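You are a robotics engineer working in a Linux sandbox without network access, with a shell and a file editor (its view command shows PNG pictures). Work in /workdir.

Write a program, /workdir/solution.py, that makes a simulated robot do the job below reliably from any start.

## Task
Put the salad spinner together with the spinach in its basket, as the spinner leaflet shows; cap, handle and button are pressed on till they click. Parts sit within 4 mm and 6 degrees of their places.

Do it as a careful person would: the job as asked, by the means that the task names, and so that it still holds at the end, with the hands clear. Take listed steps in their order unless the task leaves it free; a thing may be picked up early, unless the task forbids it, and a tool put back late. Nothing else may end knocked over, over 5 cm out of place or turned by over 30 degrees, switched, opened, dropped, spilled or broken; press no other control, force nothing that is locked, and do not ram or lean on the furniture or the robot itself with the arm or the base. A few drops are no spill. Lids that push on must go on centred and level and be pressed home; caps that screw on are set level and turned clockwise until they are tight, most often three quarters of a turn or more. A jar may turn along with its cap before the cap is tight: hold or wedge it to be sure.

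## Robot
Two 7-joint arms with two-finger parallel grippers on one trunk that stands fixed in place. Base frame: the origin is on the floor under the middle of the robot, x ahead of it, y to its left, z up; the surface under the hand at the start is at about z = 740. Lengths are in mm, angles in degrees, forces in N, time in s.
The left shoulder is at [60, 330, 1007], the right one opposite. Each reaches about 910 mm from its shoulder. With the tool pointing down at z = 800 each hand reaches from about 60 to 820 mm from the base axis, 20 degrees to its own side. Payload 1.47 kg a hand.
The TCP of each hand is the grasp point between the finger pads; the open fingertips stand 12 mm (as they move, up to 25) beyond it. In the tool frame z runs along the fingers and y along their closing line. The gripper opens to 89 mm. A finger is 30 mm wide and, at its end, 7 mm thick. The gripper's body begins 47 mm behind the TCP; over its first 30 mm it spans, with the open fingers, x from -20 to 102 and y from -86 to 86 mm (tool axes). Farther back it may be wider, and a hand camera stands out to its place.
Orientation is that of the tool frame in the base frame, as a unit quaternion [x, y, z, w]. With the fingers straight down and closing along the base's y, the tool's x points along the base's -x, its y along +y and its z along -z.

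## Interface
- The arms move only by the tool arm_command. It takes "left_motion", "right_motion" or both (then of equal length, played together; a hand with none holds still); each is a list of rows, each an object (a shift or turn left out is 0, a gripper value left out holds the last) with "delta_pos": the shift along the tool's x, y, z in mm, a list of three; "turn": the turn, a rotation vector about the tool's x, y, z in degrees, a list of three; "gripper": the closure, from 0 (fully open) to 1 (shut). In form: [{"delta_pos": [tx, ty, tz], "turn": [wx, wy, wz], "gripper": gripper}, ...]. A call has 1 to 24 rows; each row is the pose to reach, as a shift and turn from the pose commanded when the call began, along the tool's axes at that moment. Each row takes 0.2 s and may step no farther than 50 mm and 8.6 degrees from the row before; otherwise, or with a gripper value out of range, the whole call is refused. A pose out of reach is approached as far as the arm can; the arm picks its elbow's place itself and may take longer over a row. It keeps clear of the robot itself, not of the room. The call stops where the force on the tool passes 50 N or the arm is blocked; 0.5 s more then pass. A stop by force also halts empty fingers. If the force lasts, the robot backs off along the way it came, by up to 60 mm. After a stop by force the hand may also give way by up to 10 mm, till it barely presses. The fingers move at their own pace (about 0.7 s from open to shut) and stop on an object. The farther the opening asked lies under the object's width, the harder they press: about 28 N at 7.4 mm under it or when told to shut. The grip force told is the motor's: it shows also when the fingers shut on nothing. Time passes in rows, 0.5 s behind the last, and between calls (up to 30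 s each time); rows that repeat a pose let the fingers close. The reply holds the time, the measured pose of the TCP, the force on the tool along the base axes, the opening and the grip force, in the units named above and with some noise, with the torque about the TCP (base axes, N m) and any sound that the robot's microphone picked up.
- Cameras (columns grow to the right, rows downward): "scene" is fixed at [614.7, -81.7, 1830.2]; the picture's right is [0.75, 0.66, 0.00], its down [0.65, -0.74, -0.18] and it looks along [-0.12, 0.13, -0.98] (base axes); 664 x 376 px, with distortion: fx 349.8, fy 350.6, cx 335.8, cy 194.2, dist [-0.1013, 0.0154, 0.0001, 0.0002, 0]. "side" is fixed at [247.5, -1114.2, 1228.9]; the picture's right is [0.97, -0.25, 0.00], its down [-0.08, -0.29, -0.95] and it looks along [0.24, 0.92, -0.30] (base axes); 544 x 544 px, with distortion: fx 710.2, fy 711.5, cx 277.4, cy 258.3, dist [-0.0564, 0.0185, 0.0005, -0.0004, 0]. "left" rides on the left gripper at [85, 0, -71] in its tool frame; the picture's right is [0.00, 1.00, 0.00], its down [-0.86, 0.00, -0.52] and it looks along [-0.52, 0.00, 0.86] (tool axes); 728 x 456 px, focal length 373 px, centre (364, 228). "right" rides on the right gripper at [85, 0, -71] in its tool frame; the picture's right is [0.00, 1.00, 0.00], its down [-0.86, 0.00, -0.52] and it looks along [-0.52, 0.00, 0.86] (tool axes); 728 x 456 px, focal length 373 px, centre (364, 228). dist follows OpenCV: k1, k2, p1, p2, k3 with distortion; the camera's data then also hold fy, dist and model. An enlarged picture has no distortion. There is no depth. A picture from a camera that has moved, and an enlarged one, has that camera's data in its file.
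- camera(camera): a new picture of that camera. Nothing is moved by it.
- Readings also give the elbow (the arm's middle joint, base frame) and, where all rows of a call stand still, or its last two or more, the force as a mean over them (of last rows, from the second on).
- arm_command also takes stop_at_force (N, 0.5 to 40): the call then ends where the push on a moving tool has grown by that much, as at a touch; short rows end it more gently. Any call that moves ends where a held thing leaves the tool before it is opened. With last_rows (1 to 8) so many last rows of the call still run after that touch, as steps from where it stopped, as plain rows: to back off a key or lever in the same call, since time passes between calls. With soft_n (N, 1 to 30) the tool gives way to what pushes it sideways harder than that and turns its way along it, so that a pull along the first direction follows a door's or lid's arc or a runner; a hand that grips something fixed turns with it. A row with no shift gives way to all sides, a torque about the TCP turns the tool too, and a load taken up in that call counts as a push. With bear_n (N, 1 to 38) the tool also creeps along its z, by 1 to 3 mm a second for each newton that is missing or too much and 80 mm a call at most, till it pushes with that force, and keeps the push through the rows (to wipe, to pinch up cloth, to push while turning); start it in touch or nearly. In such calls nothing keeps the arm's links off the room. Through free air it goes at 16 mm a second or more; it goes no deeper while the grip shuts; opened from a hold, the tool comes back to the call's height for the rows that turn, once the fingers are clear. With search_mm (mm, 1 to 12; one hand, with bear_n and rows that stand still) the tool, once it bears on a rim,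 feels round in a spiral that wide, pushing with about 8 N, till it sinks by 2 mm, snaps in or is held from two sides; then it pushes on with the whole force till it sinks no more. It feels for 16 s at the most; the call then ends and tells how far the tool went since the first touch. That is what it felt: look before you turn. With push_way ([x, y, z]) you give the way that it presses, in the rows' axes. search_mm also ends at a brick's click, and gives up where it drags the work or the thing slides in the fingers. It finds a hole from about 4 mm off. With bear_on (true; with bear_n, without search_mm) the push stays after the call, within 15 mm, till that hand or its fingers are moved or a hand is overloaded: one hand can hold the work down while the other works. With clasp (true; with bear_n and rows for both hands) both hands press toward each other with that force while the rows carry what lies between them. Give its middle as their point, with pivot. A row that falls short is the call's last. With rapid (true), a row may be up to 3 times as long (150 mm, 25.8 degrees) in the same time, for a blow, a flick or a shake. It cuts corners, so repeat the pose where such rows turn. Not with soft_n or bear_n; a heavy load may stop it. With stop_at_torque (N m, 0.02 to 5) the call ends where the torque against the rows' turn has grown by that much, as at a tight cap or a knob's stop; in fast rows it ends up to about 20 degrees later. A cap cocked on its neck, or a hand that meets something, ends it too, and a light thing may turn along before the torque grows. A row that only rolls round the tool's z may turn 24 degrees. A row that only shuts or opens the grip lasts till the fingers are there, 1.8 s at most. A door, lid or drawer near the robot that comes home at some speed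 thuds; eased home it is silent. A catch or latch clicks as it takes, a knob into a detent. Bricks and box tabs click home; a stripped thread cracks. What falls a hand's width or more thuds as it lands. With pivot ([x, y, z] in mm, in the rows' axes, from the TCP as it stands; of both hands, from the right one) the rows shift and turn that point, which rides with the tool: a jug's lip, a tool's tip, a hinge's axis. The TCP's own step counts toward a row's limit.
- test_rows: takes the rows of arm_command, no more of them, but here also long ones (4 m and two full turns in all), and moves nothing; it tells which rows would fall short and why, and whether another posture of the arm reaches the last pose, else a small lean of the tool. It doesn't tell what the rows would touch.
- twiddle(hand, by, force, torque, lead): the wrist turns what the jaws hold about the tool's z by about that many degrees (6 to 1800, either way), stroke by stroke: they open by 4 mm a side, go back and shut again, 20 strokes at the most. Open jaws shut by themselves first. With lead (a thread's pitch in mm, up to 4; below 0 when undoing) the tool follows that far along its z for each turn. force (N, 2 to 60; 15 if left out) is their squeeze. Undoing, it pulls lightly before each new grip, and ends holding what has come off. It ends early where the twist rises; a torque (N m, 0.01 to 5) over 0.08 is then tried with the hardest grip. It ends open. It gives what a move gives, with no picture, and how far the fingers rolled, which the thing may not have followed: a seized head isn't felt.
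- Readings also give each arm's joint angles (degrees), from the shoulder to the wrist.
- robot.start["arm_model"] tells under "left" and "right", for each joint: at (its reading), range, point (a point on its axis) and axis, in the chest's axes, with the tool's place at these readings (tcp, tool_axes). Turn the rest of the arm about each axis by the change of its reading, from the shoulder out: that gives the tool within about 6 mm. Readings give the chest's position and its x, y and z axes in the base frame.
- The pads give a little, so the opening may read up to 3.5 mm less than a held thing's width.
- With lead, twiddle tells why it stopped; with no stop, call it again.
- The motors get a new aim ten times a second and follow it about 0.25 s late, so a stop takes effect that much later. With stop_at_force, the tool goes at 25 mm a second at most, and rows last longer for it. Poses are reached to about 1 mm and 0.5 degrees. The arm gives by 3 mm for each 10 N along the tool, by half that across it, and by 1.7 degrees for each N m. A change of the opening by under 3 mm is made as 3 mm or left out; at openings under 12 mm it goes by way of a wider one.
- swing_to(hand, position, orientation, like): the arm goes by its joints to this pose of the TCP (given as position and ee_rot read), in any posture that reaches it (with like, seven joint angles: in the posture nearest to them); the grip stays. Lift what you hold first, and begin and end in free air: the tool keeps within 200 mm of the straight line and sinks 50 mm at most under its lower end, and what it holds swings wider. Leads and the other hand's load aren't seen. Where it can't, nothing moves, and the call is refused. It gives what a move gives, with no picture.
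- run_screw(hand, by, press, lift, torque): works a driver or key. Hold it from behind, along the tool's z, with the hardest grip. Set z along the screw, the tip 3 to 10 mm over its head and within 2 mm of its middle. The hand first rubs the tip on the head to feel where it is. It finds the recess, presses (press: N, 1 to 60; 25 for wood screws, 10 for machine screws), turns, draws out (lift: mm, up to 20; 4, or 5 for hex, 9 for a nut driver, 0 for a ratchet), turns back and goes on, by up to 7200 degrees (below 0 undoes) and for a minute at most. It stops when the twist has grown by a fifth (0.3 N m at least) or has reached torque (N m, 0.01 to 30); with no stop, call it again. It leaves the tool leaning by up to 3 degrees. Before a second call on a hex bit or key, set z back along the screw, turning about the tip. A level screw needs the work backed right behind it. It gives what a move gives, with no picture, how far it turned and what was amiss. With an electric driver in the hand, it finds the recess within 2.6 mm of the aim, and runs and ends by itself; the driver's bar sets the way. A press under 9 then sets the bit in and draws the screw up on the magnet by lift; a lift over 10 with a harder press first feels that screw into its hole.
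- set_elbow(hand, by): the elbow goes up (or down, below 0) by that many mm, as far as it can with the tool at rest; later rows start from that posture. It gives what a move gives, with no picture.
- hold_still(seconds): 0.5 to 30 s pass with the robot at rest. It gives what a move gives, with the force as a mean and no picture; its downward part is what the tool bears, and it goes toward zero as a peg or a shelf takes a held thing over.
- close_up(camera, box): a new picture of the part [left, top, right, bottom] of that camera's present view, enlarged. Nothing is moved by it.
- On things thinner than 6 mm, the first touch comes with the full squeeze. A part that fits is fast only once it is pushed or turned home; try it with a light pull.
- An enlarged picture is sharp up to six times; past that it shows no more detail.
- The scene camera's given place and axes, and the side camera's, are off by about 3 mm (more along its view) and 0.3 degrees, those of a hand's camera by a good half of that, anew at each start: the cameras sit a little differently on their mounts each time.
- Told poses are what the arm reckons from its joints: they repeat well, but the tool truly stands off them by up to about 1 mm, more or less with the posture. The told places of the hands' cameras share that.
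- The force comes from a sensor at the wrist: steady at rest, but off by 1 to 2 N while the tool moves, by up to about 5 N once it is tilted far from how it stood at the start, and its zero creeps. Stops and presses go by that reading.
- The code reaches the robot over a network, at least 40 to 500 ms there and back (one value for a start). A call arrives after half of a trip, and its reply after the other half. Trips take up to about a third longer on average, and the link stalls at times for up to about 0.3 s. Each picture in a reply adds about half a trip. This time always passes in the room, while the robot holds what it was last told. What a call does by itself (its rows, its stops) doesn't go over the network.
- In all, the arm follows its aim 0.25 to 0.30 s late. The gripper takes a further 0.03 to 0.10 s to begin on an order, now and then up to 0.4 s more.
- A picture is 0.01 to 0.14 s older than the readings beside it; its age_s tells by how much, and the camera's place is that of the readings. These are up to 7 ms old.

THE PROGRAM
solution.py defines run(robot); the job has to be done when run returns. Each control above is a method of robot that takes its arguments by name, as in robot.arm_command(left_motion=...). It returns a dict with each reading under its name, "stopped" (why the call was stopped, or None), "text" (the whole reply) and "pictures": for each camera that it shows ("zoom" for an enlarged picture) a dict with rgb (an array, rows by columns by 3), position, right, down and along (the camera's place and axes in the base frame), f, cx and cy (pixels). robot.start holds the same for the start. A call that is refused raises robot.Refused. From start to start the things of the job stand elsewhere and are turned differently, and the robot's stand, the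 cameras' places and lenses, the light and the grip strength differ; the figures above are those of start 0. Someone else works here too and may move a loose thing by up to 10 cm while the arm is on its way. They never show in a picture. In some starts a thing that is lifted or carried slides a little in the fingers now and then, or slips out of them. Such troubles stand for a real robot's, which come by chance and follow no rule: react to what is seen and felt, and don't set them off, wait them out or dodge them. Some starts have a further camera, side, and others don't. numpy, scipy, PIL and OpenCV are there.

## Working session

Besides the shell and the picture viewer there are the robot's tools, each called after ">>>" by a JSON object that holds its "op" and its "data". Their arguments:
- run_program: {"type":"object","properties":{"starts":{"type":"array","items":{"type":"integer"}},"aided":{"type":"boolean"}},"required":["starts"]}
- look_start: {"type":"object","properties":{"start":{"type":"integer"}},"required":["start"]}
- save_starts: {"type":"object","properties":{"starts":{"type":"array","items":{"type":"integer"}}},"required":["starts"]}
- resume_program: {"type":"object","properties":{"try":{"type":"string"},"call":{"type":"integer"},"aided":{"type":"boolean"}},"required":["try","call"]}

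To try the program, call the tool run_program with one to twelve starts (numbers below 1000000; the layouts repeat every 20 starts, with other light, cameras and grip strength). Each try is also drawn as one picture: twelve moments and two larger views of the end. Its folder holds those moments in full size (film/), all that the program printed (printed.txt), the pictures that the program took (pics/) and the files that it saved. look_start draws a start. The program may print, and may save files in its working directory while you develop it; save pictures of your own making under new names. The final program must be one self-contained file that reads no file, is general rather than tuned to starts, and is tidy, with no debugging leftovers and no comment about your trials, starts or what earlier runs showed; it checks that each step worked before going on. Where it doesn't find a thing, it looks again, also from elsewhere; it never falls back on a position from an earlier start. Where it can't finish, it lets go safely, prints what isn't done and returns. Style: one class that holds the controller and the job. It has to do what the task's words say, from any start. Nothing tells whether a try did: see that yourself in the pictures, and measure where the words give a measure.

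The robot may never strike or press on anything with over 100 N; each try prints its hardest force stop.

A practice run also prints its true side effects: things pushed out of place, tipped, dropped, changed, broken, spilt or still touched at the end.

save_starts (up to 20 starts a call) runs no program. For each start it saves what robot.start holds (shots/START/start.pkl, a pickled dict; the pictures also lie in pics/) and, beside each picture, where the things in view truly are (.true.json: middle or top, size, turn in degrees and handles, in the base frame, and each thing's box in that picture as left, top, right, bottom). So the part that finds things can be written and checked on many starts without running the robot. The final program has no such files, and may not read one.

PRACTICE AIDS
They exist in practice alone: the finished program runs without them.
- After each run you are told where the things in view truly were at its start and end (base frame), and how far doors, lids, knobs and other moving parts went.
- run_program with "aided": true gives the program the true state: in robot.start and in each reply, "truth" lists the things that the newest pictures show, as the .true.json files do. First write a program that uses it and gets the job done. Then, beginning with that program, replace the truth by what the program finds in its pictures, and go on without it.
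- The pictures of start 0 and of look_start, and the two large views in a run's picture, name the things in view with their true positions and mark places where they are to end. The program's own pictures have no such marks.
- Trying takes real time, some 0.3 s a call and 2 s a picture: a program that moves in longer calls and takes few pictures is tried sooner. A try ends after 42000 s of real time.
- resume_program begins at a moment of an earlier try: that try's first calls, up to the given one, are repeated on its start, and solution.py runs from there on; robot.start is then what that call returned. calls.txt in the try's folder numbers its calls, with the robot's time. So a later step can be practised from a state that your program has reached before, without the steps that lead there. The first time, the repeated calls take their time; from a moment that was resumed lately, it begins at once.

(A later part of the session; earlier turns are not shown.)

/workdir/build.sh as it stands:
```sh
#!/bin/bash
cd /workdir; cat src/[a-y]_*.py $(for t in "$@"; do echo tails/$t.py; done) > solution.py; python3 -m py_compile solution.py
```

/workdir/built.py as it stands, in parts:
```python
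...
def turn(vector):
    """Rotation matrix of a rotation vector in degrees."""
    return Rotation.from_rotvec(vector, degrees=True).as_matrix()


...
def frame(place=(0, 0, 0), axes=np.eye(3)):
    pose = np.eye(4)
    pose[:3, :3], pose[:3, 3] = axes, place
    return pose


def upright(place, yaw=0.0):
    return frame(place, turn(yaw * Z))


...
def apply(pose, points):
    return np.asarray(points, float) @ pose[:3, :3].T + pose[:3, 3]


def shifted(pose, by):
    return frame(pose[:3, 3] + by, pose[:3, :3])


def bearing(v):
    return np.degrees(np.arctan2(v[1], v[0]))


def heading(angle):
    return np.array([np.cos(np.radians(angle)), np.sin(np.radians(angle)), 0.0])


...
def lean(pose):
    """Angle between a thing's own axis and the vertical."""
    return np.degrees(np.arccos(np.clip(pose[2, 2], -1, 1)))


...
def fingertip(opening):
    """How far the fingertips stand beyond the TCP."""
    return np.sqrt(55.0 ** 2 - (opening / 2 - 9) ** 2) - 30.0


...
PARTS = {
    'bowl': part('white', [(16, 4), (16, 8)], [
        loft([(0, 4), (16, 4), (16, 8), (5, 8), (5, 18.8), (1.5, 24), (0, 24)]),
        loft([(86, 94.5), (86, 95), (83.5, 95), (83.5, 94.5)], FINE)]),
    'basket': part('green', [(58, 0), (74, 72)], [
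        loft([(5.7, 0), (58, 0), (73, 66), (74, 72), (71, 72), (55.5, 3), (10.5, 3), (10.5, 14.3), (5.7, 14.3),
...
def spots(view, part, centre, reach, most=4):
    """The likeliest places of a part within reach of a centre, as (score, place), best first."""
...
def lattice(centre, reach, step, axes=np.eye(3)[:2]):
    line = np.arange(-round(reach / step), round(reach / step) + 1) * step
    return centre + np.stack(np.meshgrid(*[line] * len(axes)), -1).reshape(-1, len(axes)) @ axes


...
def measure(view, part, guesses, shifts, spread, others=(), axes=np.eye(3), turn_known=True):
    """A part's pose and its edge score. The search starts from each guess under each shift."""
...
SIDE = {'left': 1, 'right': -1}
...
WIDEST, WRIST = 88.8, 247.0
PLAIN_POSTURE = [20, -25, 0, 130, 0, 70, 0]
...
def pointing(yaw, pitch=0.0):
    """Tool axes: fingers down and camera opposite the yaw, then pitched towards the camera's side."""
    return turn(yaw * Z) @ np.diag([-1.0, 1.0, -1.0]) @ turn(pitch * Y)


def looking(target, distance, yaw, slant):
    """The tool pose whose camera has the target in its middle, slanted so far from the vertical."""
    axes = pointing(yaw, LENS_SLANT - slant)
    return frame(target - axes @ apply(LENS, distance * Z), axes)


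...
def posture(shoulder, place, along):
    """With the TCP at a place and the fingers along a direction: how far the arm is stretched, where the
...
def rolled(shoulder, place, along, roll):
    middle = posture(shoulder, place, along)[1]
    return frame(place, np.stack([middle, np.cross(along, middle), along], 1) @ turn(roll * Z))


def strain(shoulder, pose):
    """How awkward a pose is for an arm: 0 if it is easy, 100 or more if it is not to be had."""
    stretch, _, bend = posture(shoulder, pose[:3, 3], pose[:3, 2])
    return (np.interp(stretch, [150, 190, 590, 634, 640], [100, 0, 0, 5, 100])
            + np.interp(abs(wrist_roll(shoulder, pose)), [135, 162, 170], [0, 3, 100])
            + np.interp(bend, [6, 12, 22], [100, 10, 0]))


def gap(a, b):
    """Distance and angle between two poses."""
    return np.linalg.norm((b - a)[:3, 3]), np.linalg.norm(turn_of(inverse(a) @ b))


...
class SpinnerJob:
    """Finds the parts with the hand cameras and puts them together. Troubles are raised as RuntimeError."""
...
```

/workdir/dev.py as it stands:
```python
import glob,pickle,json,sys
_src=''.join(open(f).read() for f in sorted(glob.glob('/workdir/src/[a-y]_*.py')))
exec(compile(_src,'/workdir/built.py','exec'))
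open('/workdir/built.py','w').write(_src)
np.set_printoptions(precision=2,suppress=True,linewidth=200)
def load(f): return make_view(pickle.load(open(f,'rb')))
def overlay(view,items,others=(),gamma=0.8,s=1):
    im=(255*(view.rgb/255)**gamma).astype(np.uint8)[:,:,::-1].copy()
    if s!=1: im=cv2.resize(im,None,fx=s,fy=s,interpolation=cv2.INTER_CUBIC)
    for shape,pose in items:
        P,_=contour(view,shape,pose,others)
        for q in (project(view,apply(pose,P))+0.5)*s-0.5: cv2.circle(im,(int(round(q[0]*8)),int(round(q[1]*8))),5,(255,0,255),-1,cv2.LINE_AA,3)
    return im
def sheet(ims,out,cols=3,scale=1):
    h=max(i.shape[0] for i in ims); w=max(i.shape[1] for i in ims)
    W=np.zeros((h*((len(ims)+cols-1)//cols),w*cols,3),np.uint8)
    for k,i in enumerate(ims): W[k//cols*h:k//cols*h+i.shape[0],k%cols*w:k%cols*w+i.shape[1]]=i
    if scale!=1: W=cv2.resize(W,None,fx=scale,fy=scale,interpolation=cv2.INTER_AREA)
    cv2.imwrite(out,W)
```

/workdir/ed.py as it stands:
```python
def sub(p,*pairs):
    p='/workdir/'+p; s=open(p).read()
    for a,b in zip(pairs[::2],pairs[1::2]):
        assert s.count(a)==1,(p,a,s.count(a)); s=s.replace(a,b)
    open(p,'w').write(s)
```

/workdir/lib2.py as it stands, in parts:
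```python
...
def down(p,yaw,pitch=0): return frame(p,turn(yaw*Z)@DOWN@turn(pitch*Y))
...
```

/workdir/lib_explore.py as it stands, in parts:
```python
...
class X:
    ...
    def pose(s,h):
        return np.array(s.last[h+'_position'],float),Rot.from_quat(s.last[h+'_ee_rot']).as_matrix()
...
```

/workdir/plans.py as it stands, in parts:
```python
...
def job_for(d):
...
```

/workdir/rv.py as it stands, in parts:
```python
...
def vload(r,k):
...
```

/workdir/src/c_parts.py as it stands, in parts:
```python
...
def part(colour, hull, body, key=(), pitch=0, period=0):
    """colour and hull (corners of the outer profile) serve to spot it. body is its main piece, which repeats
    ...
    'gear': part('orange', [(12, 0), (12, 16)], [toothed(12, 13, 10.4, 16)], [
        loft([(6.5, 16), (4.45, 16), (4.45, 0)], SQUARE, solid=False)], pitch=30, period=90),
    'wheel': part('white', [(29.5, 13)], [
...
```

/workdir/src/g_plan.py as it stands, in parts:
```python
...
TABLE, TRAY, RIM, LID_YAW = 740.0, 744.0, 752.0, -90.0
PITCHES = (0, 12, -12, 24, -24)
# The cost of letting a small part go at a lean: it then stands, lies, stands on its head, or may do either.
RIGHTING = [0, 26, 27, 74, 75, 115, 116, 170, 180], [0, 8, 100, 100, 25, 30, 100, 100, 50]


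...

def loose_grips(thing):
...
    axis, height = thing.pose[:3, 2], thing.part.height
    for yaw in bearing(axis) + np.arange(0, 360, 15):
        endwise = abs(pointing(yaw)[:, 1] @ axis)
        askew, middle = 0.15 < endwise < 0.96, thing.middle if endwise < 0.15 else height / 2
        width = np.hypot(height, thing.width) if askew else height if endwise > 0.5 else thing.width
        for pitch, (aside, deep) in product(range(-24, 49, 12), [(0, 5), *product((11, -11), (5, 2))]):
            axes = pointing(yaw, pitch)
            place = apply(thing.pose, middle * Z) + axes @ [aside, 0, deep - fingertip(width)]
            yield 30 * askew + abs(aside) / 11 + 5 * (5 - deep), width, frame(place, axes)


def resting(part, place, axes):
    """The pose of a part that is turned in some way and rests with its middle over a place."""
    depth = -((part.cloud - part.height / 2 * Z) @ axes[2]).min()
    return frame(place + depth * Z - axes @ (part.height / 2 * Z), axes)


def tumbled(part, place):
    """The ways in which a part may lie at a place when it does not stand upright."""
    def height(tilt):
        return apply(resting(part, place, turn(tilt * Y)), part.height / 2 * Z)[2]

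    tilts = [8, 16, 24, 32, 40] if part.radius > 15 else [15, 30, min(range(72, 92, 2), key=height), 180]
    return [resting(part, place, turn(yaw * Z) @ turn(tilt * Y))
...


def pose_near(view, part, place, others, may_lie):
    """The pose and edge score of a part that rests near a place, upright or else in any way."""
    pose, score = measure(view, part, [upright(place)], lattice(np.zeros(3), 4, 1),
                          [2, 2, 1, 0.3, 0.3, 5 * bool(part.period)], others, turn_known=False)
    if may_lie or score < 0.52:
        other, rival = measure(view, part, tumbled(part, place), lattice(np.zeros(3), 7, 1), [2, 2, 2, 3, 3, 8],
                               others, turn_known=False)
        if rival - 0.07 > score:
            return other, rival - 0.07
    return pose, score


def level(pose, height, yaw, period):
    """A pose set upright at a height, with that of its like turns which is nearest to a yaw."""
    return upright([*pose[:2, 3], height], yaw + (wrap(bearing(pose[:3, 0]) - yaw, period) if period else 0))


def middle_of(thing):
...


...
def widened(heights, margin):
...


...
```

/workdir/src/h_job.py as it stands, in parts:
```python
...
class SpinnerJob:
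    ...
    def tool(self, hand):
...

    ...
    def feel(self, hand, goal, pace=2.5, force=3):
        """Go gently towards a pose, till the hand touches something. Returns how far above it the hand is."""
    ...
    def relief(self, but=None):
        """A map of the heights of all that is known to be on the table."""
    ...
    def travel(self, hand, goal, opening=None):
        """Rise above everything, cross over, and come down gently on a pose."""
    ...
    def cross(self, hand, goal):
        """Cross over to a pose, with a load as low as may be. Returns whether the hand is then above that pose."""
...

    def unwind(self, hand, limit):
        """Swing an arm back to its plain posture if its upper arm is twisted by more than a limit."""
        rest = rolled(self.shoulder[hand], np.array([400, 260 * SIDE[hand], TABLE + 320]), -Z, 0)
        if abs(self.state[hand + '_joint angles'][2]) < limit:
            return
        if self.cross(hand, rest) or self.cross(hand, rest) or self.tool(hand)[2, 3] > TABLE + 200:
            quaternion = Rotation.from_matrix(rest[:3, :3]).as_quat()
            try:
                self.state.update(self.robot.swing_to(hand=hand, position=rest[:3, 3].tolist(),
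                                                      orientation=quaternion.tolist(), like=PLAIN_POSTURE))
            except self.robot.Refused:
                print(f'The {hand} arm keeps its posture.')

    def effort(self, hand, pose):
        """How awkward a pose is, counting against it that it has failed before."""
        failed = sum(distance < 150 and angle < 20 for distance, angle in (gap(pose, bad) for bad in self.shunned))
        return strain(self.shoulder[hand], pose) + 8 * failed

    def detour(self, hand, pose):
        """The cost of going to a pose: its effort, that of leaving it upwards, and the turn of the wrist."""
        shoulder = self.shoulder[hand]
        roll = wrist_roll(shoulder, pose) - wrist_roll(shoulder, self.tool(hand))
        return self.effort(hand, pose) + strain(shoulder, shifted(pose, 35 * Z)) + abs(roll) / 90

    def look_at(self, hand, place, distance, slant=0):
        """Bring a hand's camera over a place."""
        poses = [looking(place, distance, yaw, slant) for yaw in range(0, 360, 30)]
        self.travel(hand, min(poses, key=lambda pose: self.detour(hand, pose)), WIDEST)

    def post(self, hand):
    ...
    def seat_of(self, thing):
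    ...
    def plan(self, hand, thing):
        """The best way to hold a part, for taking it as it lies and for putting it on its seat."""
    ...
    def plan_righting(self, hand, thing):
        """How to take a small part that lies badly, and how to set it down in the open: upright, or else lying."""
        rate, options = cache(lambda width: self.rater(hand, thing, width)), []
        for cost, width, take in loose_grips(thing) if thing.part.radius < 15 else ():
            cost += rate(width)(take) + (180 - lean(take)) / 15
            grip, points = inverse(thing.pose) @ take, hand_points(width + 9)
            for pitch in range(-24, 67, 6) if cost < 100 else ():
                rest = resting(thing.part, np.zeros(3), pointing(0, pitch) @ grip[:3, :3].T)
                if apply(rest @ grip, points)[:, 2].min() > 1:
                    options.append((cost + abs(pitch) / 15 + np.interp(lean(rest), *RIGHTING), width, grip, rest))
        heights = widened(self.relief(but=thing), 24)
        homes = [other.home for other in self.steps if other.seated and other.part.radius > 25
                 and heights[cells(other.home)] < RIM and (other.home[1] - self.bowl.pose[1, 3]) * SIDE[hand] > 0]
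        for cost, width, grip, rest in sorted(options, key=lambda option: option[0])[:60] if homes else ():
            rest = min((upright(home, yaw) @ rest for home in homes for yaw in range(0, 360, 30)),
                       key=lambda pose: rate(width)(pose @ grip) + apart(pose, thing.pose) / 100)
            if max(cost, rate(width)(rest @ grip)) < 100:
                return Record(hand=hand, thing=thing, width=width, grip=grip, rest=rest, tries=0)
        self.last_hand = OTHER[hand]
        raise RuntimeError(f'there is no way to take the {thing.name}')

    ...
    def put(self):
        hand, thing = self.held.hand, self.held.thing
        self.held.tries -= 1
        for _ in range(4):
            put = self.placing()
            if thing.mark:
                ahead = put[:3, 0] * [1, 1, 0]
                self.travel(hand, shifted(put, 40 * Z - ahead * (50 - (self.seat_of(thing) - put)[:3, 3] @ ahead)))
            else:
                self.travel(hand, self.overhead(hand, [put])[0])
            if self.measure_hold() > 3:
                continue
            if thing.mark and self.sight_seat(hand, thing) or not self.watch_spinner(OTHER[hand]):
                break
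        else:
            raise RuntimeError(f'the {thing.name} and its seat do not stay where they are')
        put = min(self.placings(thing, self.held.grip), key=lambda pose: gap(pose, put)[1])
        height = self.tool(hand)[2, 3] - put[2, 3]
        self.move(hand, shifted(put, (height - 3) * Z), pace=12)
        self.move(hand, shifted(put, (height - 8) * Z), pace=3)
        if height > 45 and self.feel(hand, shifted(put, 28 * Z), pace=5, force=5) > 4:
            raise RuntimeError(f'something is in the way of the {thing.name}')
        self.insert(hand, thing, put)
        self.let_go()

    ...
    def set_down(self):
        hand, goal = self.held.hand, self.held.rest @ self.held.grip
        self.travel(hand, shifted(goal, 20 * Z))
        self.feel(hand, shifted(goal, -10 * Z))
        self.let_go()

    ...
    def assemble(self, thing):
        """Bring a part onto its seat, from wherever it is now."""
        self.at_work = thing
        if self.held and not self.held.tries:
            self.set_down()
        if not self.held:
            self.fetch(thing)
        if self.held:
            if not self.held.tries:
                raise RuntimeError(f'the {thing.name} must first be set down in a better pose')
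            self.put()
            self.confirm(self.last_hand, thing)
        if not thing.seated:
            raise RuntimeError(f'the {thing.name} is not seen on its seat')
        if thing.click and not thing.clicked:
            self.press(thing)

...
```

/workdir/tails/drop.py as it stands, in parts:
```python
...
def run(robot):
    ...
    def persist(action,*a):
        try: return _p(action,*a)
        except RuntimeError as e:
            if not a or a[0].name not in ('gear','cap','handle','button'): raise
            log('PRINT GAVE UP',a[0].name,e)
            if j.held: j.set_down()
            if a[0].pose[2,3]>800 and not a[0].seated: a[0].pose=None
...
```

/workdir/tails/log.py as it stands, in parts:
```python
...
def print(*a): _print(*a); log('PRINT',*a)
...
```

```bash
cd /workdir && for s in 12 13; do echo == $s; grep -nE "^(DROP|PRINT)" runs/029_start$s/log.txt | grep -v "lost\|slipped" | sed -E 's/PRINT Trying again: //; s/row.*\[\(//' | cut -c1-100; done; grep -B5 "cannot reach" runs/029_start13/log.txt | grep -v SPOTS | sed -E 's/ F \[[^]]*\]//; s/  +/ /g' | cut -c1-230; grep -B3 "no longer\|close well\|get down" runs/029_start1[23]/log.txt | cut -d- -f2- | sed -E 's/ J( -?[0-9]+){7}//; s/  +/ /g' | cut -c1-150
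```

```text
== 12
182:DROP gear [468.0, -115.0, 752.0], 'tilt', 0, 'r 150')]
205:DROP gear [580.0, -286.0, 752.0], 'tilt', 0, 'r 345')]
268:DROP wheel [377.0, -162.0, 757.0], 'tilt', 0, 'r 209')]
323:DROP cap [372.0, -171.0, 751.0], 'tilt', 0, 'r 220')]
365:DROP cap [397.0, -210.0, 753.0], 'tilt', 88, 'r 250')]
460:DROP handle [350.0, -193.0, 755.0], 'tilt', 82, 'r 248')]
485:DROP handle [452.0, -81.0, 751.0], 'tilt', 82, 'r 115')]
524:the fingers do not close well on the handle.
561:the handle must first be set down in a better pose.
637:DROP button [312.0, -21.0, 755.0], 'tilt', 180, 'r 149')]
677:the button must first be set down in a better pose.
703:DROP button [351.0, 17.0, 752.0], 'tilt', 77, 'r 101')]
753:the button must first be set down in a better pose.
834:PRINT The salad spinner is together.
== 13
164:the gear is no longer where it was.
188:DROP gear [644.0, -348.0, 752.0], 'tilt', 0, 'r 377')]
233:the fingers cannot get down to the gear.
257:DROP gear [570.0, 55.0, 847.0], 'tilt', 180, 'r 69')]
307:DROP wheel [447.0, -68.0, 759.0], 'tilt', 12, 'r 210')]
405:DROP cap [701.0, -9.0, 847.0], 'tilt', 0, 'r 77')]
416:the right arm cannot reach its goal.
434:DROP cap [616.0, -164.0, 753.0], 'tilt', 88, 'r 194')]
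620:the cap is not to be seen.
748:the cap is not to be seen.
802:DROP handle [655.0, -248.0, 755.0], 'tilt', 82, 'r 278')]
813:the right arm cannot reach its goal.
822:the right arm cannot reach its goal.
875:DROP handle [641.0, -67.0, 751.0], 'tilt', 84, 'r 96')]
946:the handle must first be set down in a better pose.
1040:DROP button [507.0, -9.0, 755.0], 'tilt', 180, 'r 132')]
1081:the button is no longer where it was.
1127:the button must first be set down in a better pose.
1158:DROP button [585.0, -203.0, 756.0], 'tilt', 77, 'r 237')]
1271:PRINT The salad spinner is together.
281 542s r look_at/travel 4 [ 659.4 8.7 1052.7] yaw 150 lean 13 o 88.4 0.2 J 33 53 4 26 -15 95 63 ['right hand out of reach, approached as far as the arm can: row 4 (row 4: the arm is stretched; short by 13.0 mm and 0.0 degrees)']
282 543s r look_at/travel 1 [ 659.3 8.7 1054. ] yaw 150 lean 13 o 88.8 0.1 J 33 55 3 22 -15 97 62 ['right hand out of reach, approached as far as the arm can: row 1 (row 1: the arm is stretched; short by 11.0 mm and 0.0 degrees)']
283 546s r travel/unwind 11 [ 400.8 -260.9 1059.3] yaw -168 lean 0 o 88.4 0.0 J 5 -26 5 126 2 79 -3 
284 SWING right [12.2, -25.7, -0.4, 126.2, -0.2, 79.5, 0.1] None
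285 550s r look_at/travel 11 [ 655.7 3.4 1063.1] yaw 152 lean 13 o 88.8 0.1 J 32 52 5 25 -16 97 60 ['right hand out of reach, approached as far as the arm can: row 11 (row 11: the arm is stretched; short by 12.0 mm and 2.0 degrees
PRINT Trying again: the right arm cannot reach its goal.
--
483 819s r look_at/travel 5 [ 618.3 39.4 1047.2] yaw -65 lean 14 o 88.4 0.1 J 22 54 25 25 -7 100 -80 ['right hand out of reach, approached as far as the arm can: row 5 (row 5: the arm is stretched; short by 27.0 mm and 5.0 degrees
484 820s r look_at/travel 1 [ 617.4 39.8 1048. ] yaw -64 lean 14 o 88.4 0.0 J 23 55 24 23 -6 101 -80 ['right hand out of reach, approached as far as the arm can: row 1 (row 1: the arm is stretched; short by 25.0 mm and 5.0 degrees
485 823s r travel/unwind 14 [ 399.2 -259.3 1059.6] yaw -169 lean 0 o 88.4 0.1 J -2 -26 10 126 5 80 -4 
486 SWING right [12.4, -25.6, -0.6, 126.2, -0.3, 79.5, 0.3] None
487 828s r look_at/travel 15 [ 601.9 37.9 1064.8] yaw -67 lean 12 o 88.4 0.0 J 26 51 11 26 4 102 -78 ['right hand out of reach, approached as far as the arm can: row 15 (row 15: the arm is stretched; short by 26.0 mm and 7.0 degre
PRINT Trying again: the right arm cannot reach its goal.
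--
490 831s r look_at/travel 4 [ 633.1 55.6 1055.3] yaw -90 lean 13 o 88.4 0.1 J 28 54 9 24 4 95 -57 ['right hand out of reach, approached as far as the arm can: row 4 (row 4: the arm is stretched; short by 12.0 mm and 0.0 degrees)']
491 832s r look_at/travel 1 [ 632.2 56.1 1056.3] yaw -90 lean 13 o 88.4 0.1 J 28 54 9 25 4 95 -57 ['right hand out of reach, approached as far as the arm can: row 1 (row 1: the arm is stretched; short by 12.0 mm and 0.0 degrees)']
492 835s r travel/unwind 12 [ 399.7 -260.8 1060. ] yaw -169 lean 0 o 88.4 0.0 J 8 -26 3 127 1 79 -1 
493 SWING right [12.4, -25.7, -0.6, 126.4, -0.4, 79.3, 0.4] None
494 840s r look_at/travel 12 [ 626.7 57.2 1063.8] yaw -92 lean 13 o 88.4 0.0 J 28 55 8 21 4 98 -54 ['right hand out of reach, approached as far as the arm can: row 12 (row 12: the arm is stretched; short by 10.0 mm and 2.0 degrees
PRINT Trying again: the right arm cannot reach its goal.
381 593s r take/rise 1 [457. -94.4 777.1] yaw 112 lean 11 F [-0.6 0.2 -0.2] o 44.8 0.0 
382 594s r fetch/take/grasp/set_fingers 1 [463.1 -93.9 785. ] yaw 112 lean 12 F [ 2.5 -1.3 11.2] o 0.0 22.2 
383 596s r <lambda>/fetch/take/set_fingers 1 [463.1 -93.9 785.1] yaw 112 lean 12 F [-0.6 0.2 -0.1] o 44.8 0.1 
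runs/029_start12/log.txt:PRINT Trying again: the fingers do not close well on the handle.
-
106 168s r fetch/take/hover/travel/set_fingers 1 [ 703.3 -342.4 891.9] yaw 135 lean 0 F [0.1 0. 0. ] o 33.3 0.0 
107 173s r hover/travel/feel 19 [ 702.5 -341.4 799.9] yaw 135 lean 0 F [ 0.1 0. -0.2] o 33.3 0.1 
 MEASURE inspect hover gear #40 score -0.02 z 743.9 err [ 24.4 -76.4 -0.1] yaw 1.2 lean 0.0/0 true [680.0, -258.0, 752.0]
runs/029_start13/log.txt:PRINT Trying again: the gear is no longer where it was.
-
 MEASURE inspect hover gear #55 score 0.70 z 743.8 err [-0.3 -1.5 -0.2] yaw -0.3 lean 0.2/0 true [644.0, -348.0, 752.0]
153 250s r fetch/take 2 [ 643.8 -349.3 795.3] yaw -113 lean 0 F [-0.1 -0.3 0.1] o 32.7 0.1 
154 252s r fetch/take/feel 11 [ 644.5 -349.6 784.1] yaw -112 lean 0 F [0.3 0.1 0.6] o 32.7 0.0 ['TOUCH']
runs/029_start13/log.txt:PRINT Trying again: the fingers cannot get down to the gear.
-
 SPOTS identify button #283 10 0.38@515,-6 
 MEASURE pose_near identify button #283 score 0.20 z 744.2 err [4.5 4.3 4.2] yaw 0.0 lean 0.0/180 true [507.0, -9.0, 755.0]
 MEASURE pose_near identify button #283 score 0.59 z 752.3 err [ 2.3 -1.4 -0. ] yaw 0.0 lean 79.6/180 true [507.0, -9.0, 755.0]
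runs/029_start13/log.txt:PRINT Trying again: the button is no longer where it was.
```

```bash
cd /workdir && python3 - <<'EOF'
from ed import sub
s=open('src/g_plan.py').read()
a=s.index('def loose_grips'); b=s.index('def resting')
s=s[:a]+'''def loose_grips(thing):
    """Ways to hold a small part however it lies, by its sides, its ends or askew, as (cost, width, tool pose)."""
    axis, height = thing.pose[:3, 2], thing.part.height
    girth, waist = (59, 6.5) if thing.name == 'wheel' else (thing.width, thing.middle)
    for yaw in bearing(axis) + np.arange(0, 360, 15):
        endwise = abs(pointing(yaw)[:, 1] @ axis)
        askew, middle = 0.15 < endwise < 0.96, waist if endwise < 0.3 else height / 2
        width = np.hypot(height, girth) if askew else height if endwise > 0.5 else girth
        for pitch, (aside, deep) in product(range(-48, 49, 12), [(0, 5), *product((11, -11), (5, 2))]):
            axes = pointing(yaw, pitch)
            place = apply(thing.pose, middle * Z) + axes @ [aside, 0, deep - fingertip(width)]
            yield 30 * askew + abs(aside) / 11 + 5 * (5 - deep), width, frame(place, axes)


def letting_go(part, tilt):
    """The cost of letting a small part go at a tilt: it then stands, lies, stands on its head, or may do either."""
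    steady = 56 if part.radius > 15 else 26
    return np.interp(tilt, [0, steady, steady + 1, 74, 75, 115, 116, 170, 180], [0, 8, 99, 99, 25, 30, 99, 99, 50])


'''+s[b:]
open('src/g_plan.py','w').write(s)
sub('src/g_plan.py',"""# The cost of letting a small part go at a lean: it then stands, lies, stands on its head, or may do either.
RIGHTING = [0, 26, 27, 74, 75, 115, 116, 170, 180], [0, 8, 100, 100, 25, 30, 100, 100, 50]
""","",
"""    tilts = [8, 16, 24, 32, 40] if part.radius > 15 else""","""    tilts = [8, 16, 24, 32, 40, 195] if part.radius > 15 else""",
"10 if 20 < tilt < 180 else 30","10 if 20 < tilt < 170 else 30")
sub('src/c_parts.py',"[(6.5, 16), (4.45, 16), (4.45, 0)]","[(6.5, 16), (4.45, 16), (4.45, 0), (6.5, 0)]")
s=open('src/h_job.py').read()
a=s.index('    def unwind'); b=s.index('    def detour')
s=s[:a]+'''    def unwind(self, hand, limit):
        """Swing an arm back to its plain posture if its upper arm is twisted by more than a limit, or if its
        wrist is bent the wrong way; the swing then begins with the fingers pointing forward."""
        joints, wrist = self.state[hand + '_joint angles'], np.array([400, 260 * SIDE[hand], TABLE + 320 + WRIST])
        if abs(joints[2]) < limit and joints[5] > 0:
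            return
        rest, ready = (rolled(self.shoulder[hand], wrist + WRIST * way, way, 0)
                       for way in (-Z, -Z if joints[5] > 0 else turn(-50 * Y) @ -Z))
        if self.cross(hand, ready) or self.cross(hand, ready) or self.tool(hand)[2, 3] > TABLE + 200:
            quaternion = Rotation.from_matrix(rest[:3, :3]).as_quat()
            try:
                self.state.update(self.robot.swing_to(hand=hand, position=rest[:3, 3].tolist(),
                                                      orientation=quaternion.tolist(), like=PLAIN_POSTURE))
            except self.robot.Refused:
                print(f'The {hand} arm keeps its posture.')

    def failures(self, pose):
        """How often poses like this one have failed."""
        return sum(distance < 150 and angle < 20 for distance, angle in (gap(pose, bad) for bad in self.shunned))

    def effort(self, hand, pose):
        return strain(self.shoulder[hand], pose) + 8 * self.failures(pose)

'''+s[b:]
open('src/h_job.py','w').write(s)
sub('src/h_job.py','''        """Bring a hand's camera over a place."""
        poses = [looking(place, distance, yaw, slant) for yaw in range(0, 360, 30)]
        self.travel(hand, min(poses, key=lambda pose: self.detour(hand, pose)), WIDEST)
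''','''        """Bring a hand's camera over a place, nearer than asked if the arm is too short."""
        options = [(40 * (1 - share), looking(place, share * distance, yaw, slant))
                   for share in (1, 0.85) for yaw in range(0, 360, 30)]
        self.travel(hand, min(options, key=lambda option: option[0] + self.detour(hand, option[1]))[1], WIDEST)
''',
"""                ahead = put[:3, 0] * [1, 1, 0]
""","""                ahead = put[:3, 0] * [1, 1, 0] * (lean(put) > 130)
""",
"""        hand, goal = self.held.hand, self.held.rest @ self.held.grip
        self.travel(hand, shifted(goal, 20 * Z))
        self.feel(hand, shifted(goal, -10 * Z))
""",'''        """Set the held part down where it is to rest or, if the hand cannot get there, right below the hand."""
        hand, goal = self.held.hand, self.held.rest @ self.held.grip
        if self.failures(goal) < 2 or not self.shunned[-1] is self.held.barred:
            pass
''' if 0 else '''        """Set the held part down where it is to rest or, if the hand cannot get there, right below the hand."""
        hand, goal = self.held.hand, self.held.rest @ self.held.grip
        self.held.tries -= 1
        if self.held.tries > -3:
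            self.travel(hand, shifted(goal, 20 * Z))
        else:
            goal = frame([*self.tool(hand)[:2, 3], TRAY], self.tool(hand)[:3, :3])
        self.feel(hand, shifted(goal, -10 * Z))
''',
"""        if self.held and not self.held.tries:
""","""        if self.held and self.held.tries <= 0:
""",
"if thing.part.radius < 15 else ():","if thing.part.radius < 35 else ():",
"np.interp(lean(rest), *RIGHTING)","letting_go(thing.part, lean(rest))",
'''    def failures(self, pose):
        """How often poses like this one have failed."""
        return sum(distance < 150 and angle < 20 for distance, angle in (gap(pose, bad) for bad in self.shunned))

    def effort(self, hand, pose):
        return strain(self.shoulder[hand], pose) + 8 * self.failures(pose)
''','''    def effort(self, hand, pose):
        """How awkward a pose is, counting against it that it has failed before."""
        failed = sum(distance < 150 and angle < 20 for distance, angle in (gap(pose, bad) for bad in self.shunned))
        return strain(self.shoulder[hand], pose) + 8 * failed
''',
"heights = widened(self.relief(but=thing), 24)","heights = widened(self.relief(but=thing), thing.part.radius + 11)")
EOF
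cat > t33.py <<'EOF'
from plans import *
rng=np.random.default_rng(3)
for d in rng.permutation(sorted(glob.glob('shots/*')))[:3]:
    j=job_for(d); k=0
    for s in j.steps:
        if s.name=='wheel':
          for r in (110,130,180,60):
            a=rng.choice([-90,90,180])+rng.uniform(-20,20); t0=time.time()
            p=np.array([*(j.bowl.pose[:3,3]+r*heading(a))[:2],839 if r<89 else TABLE]); out=[]
            s.pose=resting(s.part,p,turn(rng.uniform(0,360)*Z)@turn(195*Y)); s.taken=True
            for n in range(4):
                aside=middle_of(s)[1]-j.bowl.pose[1,3]; hand=j.last_hand if abs(aside)<90 else 'left' if aside>0 else 'right'
                try: h=j.plan(hand,s)
                except RuntimeError: out.append(hand[0]+':none'); continue
                if h.tries: out.append('OK'); break
                out.append('%s:w%.0f %.0f>%.0f lean%.0f'%(hand[0],h.width,180-lean(s.pose@h.grip),180-lean(h.rest@h.grip),lean(h.rest)))
                s.pose=resting(s.part,np.array([*h.rest[:2,3],TRAY]),turn((0 if lean(h.rest)<78 else 195)*Y))
            print(d,r,round(a),*out,'%.0fs'%(time.time()-t0))
          break
        s.pose=j.seat_of(s); s.seated=True
EOF
./build.sh log drop; python3 t33.py; grep -E "MEASURE.* wheel #" runs/029_start10/log.txt | tail -12 | cut -c1-150
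```

```text
shots/6 110 93 l:w59 12>66 lean87 l:w59 36>54 lean76 OK 6s
shots/6 130 171 l:w59 24>66 lean103 l:w59 36>54 lean76 OK 6s
shots/6 180 188 l:w59 24>66 lean76 OK 4s
shots/6 60 199 l:w59 24>66 lean77 OK 4s
shots/2 110 -97 r:w59 12>66 lean113 r:w59 36>54 lean75 OK 6s
shots/2 130 89 l:w59 24>66 lean75 OK 3s
shots/2 180 71 l:w59 24>66 lean75 OK 3s
shots/2 60 74 l:w59 48>66 lean52 OK 4s
shots/8 110 107 l:w59 24>66 lean103 l:w59 36>54 lean75 OK 6s
shots/8 130 82 l:w59 24>66 lean75 OK 3s
shots/8 180 99 l:w59 12>66 lean89 l:w59 36>54 lean75 OK 7s
shots/8 60 96 l:w59 48>66 lean53 OK 4s
  MEASURE pose_near identify wheel #246 score 0.61 z 746.9 err [ 3.2 -0.8 11.8] yaw -132.2 lean 17.1/163 true [517.0, -105.0, 748.0]
  MEASURE inspect confirm wheel #247 score 0.00 z 839.1 err [ 53.3  50.9 104.6] yaw 161.7 lean 0.3/163 true [517.0, -105.0, 748.0]
  MEASURE pose_near identify wheel #249 score -0.01 z 839.0 err [ 70.  126.2 104.5] yaw -9.2 lean 0.0/163 true [517.0, -105.0, 748.0]
  MEASURE pose_near identify wheel #249 score 0.08 z 855.8 err [ 74.6 125.9 119.1] yaw -19.7 lean 32.7/163 true [517.0, -105.0, 748.0]
  MEASURE pose_near identify wheel #250 score 0.00 z 839.1 err [124.6 133.3 104.6] yaw 146.0 lean 0.0/163 true [517.0, -105.0, 748.0]
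  MEASURE pose_near identify wheel #250 score -0.01 z 855.9 err [120.4 139.9 119.4] yaw 111.8 lean 31.3/163 true [517.0, -105.0, 748.0]
  MEASURE pose_near identify wheel #252 score 0.01 z 839.1 err [ 34.4 143.3 104.6] yaw -138.4 lean 0.0/163 true [517.0, -105.0, 748.0]
  MEASURE pose_near identify wheel #252 score 0.07 z 859.1 err [ 25.  148.  121.6] yaw 87.6 lean 39.1/163 true [517.0, -105.0, 748.0]
  MEASURE pose_near identify wheel #253 score -0.00 z 839.0 err [ 68.  156.7 104.5] yaw -60.7 lean 0.0/163 true [517.0, -105.0, 748.0]
  MEASURE pose_near identify wheel #253 score 0.11 z 846.6 err [ 71.3 162.8 111.6] yaw -88.0 lean 16.0/163 true [517.0, -105.0, 748.0]
  MEASURE pose_near identify wheel #256 score 0.40 z 744.0 err [ 2.5 -1.8  9.5] yaw -121.9 lean 0.0/163 true [517.0, -105.0, 748.0]
  MEASURE pose_near identify wheel #256 score 0.60 z 747.1 err [ 2.5 -1.7 12. ] yaw -120.6 lean 17.2/163 true [517.0, -105.0, 748.0]
```

```bash
cd /workdir && python3 - <<'EOF'
from ed import sub
sub('src/g_plan.py',"steady = 56 if","steady = 66 if","range(-48, 49, 12)","range(-36, 49, 12)")
EOF
python3 t33.py; cat > t34.py <<'EOF'
from rv import *
import re
for l in open('runs/029_start10/log.txt'):
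    m=re.match(r'  MEASURE pose_near identify wheel #(\d+) score (\S+) z 74',l)
    if m and float(m[2])>0.55:
        v=vload('029_start10',int(m[1])); p,s=pose_near(v,PARTS['wheel'],np.array([518,-105,TRAY]),[],True); print(m[1],m[2],'->',round(s,2),round(lean(p)),apply(p,13.5*Z))
EOF
python3 t34.py | head -5
```

```text
shots/6 110 93 l:w59 12>66 lean87 l:w59 36>66 lean64 OK 5s
shots/6 130 171 l:w59 24>66 lean103 l:w59 36>66 lean64 OK 6s
shots/6 180 188 l:w59 36>66 lean64 OK 3s
shots/6 60 199 l:w59 36>66 lean65 OK 4s
shots/2 110 -97 r:w59 12>66 lean113 r:w59 36>66 lean63 OK 6s
shots/2 130 89 l:w59 36>66 lean63 OK 2s
shots/2 180 71 l:w59 36>66 lean63 OK 3s
shots/2 60 74 l:w59 36>66 lean64 OK 4s
shots/8 110 107 l:w59 24>66 lean103 l:w59 36>66 lean63 OK 6s
shots/8 130 82 l:w59 36>66 lean63 OK 3s
shots/8 180 99 l:w59 12>66 lean89 l:w59 36>66 lean63 OK 7s
shots/8 60 96 l:w59 36>66 lean65 OK 4s
14 0.72 -> 0.05 0 [ 514.24 -106.33  757.55]
135 0.87 -> 0.0 0 [ 514.  -109.   757.5]
154 0.72 -> 0.27 25 [ 521.7  -106.74  766.46]
164 0.59 -> 0.48 17 [ 521.02 -105.6   760.04]
167 0.65 -> 0.45 17 [ 521.62 -105.23  760.28]
```

```bash
cd /workdir && python3 - <<'EOF'
s=open('src/g_plan.py').read()
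a=s.index('def tumbled'); b=s.index('def level')
s=s[:a]+'''def tumbled(part, place):
    """The poses in which a part may rest at a place: those tipped over, and those upside down."""
    def height(tilt):
        return apply(resting(part, place, turn(tilt * Y)), part.height / 2 * Z)[2]

    if part.radius < 15:
        groups = [15, 30, min(range(72, 92, 2), key=height)], [180]
    else:
        groups = [8, 16, 24, 32, 40], [min(range(180, 220), key=height)]
    return [[resting(part, place, turn(yaw * Z) @ turn(tilt * Y))
             for tilt in tilts for yaw in range(0, 360, 10 if 20 < tilt < 180 else 30)] for tilts in groups]


def pose_near(view, part, place, others, may_lie):
    """The pose and edge score of a part that rests near a place, upright or else in any way."""
    pose, score = measure(view, part, [upright(place)], lattice(np.zeros(3), 4, 1),
                          [2, 2, 1, 0.3, 0.3, 5 * bool(part.period)], others, turn_known=False)
    for guesses in tumbled(part, place) if may_lie or score < 0.52 else ():
        other, rival = measure(view, part, guesses, lattice(np.zeros(3), 7, 1), [2, 2, 2, 3, 3, 8], others,
                               turn_known=False)
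        if rival - 0.07 > score:
            pose, score = other, rival - 0.07
    return pose, score


'''+s[b:]
open('src/g_plan.py','w').write(s)
EOF
cat > t34.py <<'EOF'
from rv import *
import re
for n,p in PARTS.items(): print(n,round(lean(tumbled(p,np.zeros(3))[1][0])),end='; ')
# all identify views of true parts in drop runs: lean found vs true
for f in sorted(glob.glob('runs/02[89]*/log.txt'))[int(sys.argv[1])::2]:
  r=f.split('/')[1]; seen=set(); cases={}
  for l in open(f):
    m=re.match(r'  MEASURE pose_near identify (\S+) #(\d+) score (\S+) z (\S+) err \[(.*?)\].*/(\d+) true (.*)',l)
    if not m or m[2] in seen or m[1]=='bowl' or np.linalg.norm(np.float32(m[5].split())[:2])>8: continue
    seen.add(m[2]); key=(m[1],m[7]); cases[key]=cases.get(key,0)+1
    if cases[key]>2 or int(m[2])<22: continue
    v=vload(r,int(m[2])); part=PARTS[m[1]]; c=np.array(eval(m[7])); place=np.array([c[0],c[1],TRAY if c[2]<800 else 839])
    sc,place=max(spots(v,part,place,10,most=1),default=(0,place),key=lambda s:s[0])
    others=[(PARTS[n].shape,p) for n,p,s in v.poses if s and n not in('spinach',m[1])]
    p,s=pose_near(v,part,place,others,True); e=apply(p,part.height/2*Z)-c; t=int(m[6])
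    ok=s>(.4 if m[1]=='gear' else .52) and (abs(lean(p)-t)<10 or m[1] in('gear','cap') and abs(180-lean(p)-t)<10)
    if not ok or t>120: print('ok ' if ok else 'BAD',r,m[1],m[2],'%.2f'%s,'lean %.0f/%d'%(lean(p),t),e.round(),c)
EOF
(python3 t34.py 0 > p1.txt 2>&1 & python3 t34.py 1 > p2.txt 2>&1; wait); cat p1.txt p2.txt
```

```text
bowl 180; basket 180; spinach 180; disc 155; lid 176; gear 180; wheel 164; cap 180; handle 180; button 180; BAD 028_start2 gear 51 0.04 lean 91/90 [ -0. -11.   5.] [492. -12. 752.]
BAD 028_start2 gear 52 0.09 lean 0/90 [3. 0. 0.] [492. -12. 752.]
BAD 028_start2 gear 149 0.20 lean 14/90 [ 9. -0.  3.] [453.  -9. 752.]
BAD 028_start2 cap 156 0.49 lean 0/88 [-1. -0. -2.] [ 553. -150.  753.]
BAD 028_start2 cap 157 0.53 lean 0/88 [-1. -0. -2.] [ 553. -150.  753.]
BAD 028_start2 gear 168 0.31 lean 90/90 [-1.  1.  4.] [453.  -9. 752.]
BAD 028_start2 button 555 0.25 lean 34/77 [-3. -7.  6.] [632. 477. 755.]
ok  029_start10 wheel 147 0.60 lean 163/163 [-1. -0. -2.] [ 517. -105.  748.]
ok  029_start10 wheel 154 0.73 lean 159/163 [-3. -1. -2.] [ 517. -105.  748.]
ok  029_start13 gear 62 0.64 lean 0/180 [ 0. -1. -0.] [570.  55. 847.]
BAD 029_start13 wheel 80 0.52 lean 12/12 [ 1. -1. -1.] [447. -68. 759.]
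ok  029_start13 button 279 0.68 lean 179/180 [ 1. -2.  2.] [507.  -9. 755.]
BAD 029_start13 button 283 0.57 lean 81/180 [ 2. -1. -0.] [507.  -9. 755.]
bowl 180; basket 180; spinach 180; disc 155; lid 176; gear 180; wheel 164; cap 180; handle 180; button 180; ok  028_start6 gear 47 0.81 lean 0/180 [1. 2. 2.] [ 494. -132.  748.]
ok  028_start6 gear 50 0.88 lean 0/180 [ 1.  1. -1.] [ 601. -248.  752.]
ok  028_start6 gear 54 0.66 lean 0/180 [-1.  1. -0.] [485. -75. 847.]
ok  028_start6 button 219 0.63 lean 179/180 [-1.  1. -1.] [ 516. -194.  759.]
BAD 028_start6 button 222 0.71 lean 0/180 [4. 2. 0.] [ 516. -194.  759.]
BAD 028_start6 button 230 0.67 lean 0/180 [3. 1. 0.] [ 548. -244.  759.]
BAD 028_start6 button 234 0.75 lean 0/180 [1. 0. 0.] [ 548. -244.  759.]
ok  029_start12 button 146 0.62 lean 178/180 [ 1. -0.  2.] [312. -21. 755.]
ok  029_start12 button 149 0.70 lean 179/180 [ 1. -1.  2.] [312. -21. 755.]
BAD 029_start6 gear 50 0.27 lean 90/90 [-2.  2.  5.] [ 515. -113.  752.]
ok  029_start6 gear 56 0.88 lean 0/180 [-1.  1. -1.] [ 601. -252.  752.]
```

```bash
cd /workdir && cat > tails/big.py <<'EOF'

DROPS={'basket':2,'spinach':3,'disc':2,'lid':2}
SKIP_SPINACH=0
_assemble=SpinnerJob.assemble
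SpinnerJob.assemble=lambda self,t: _assemble(self,t) if t.name in DROPS else None
_print=lambda *a: None
EOF
sed -i "s/if not a or a\[0\].name not in ('gear','cap','handle','button'): raise/if not a or a[0].name not in ('gear','cap','handle','button','spinach'): raise/" tails/drop.py
./build.sh log drop big
```

```text
(no output)
```

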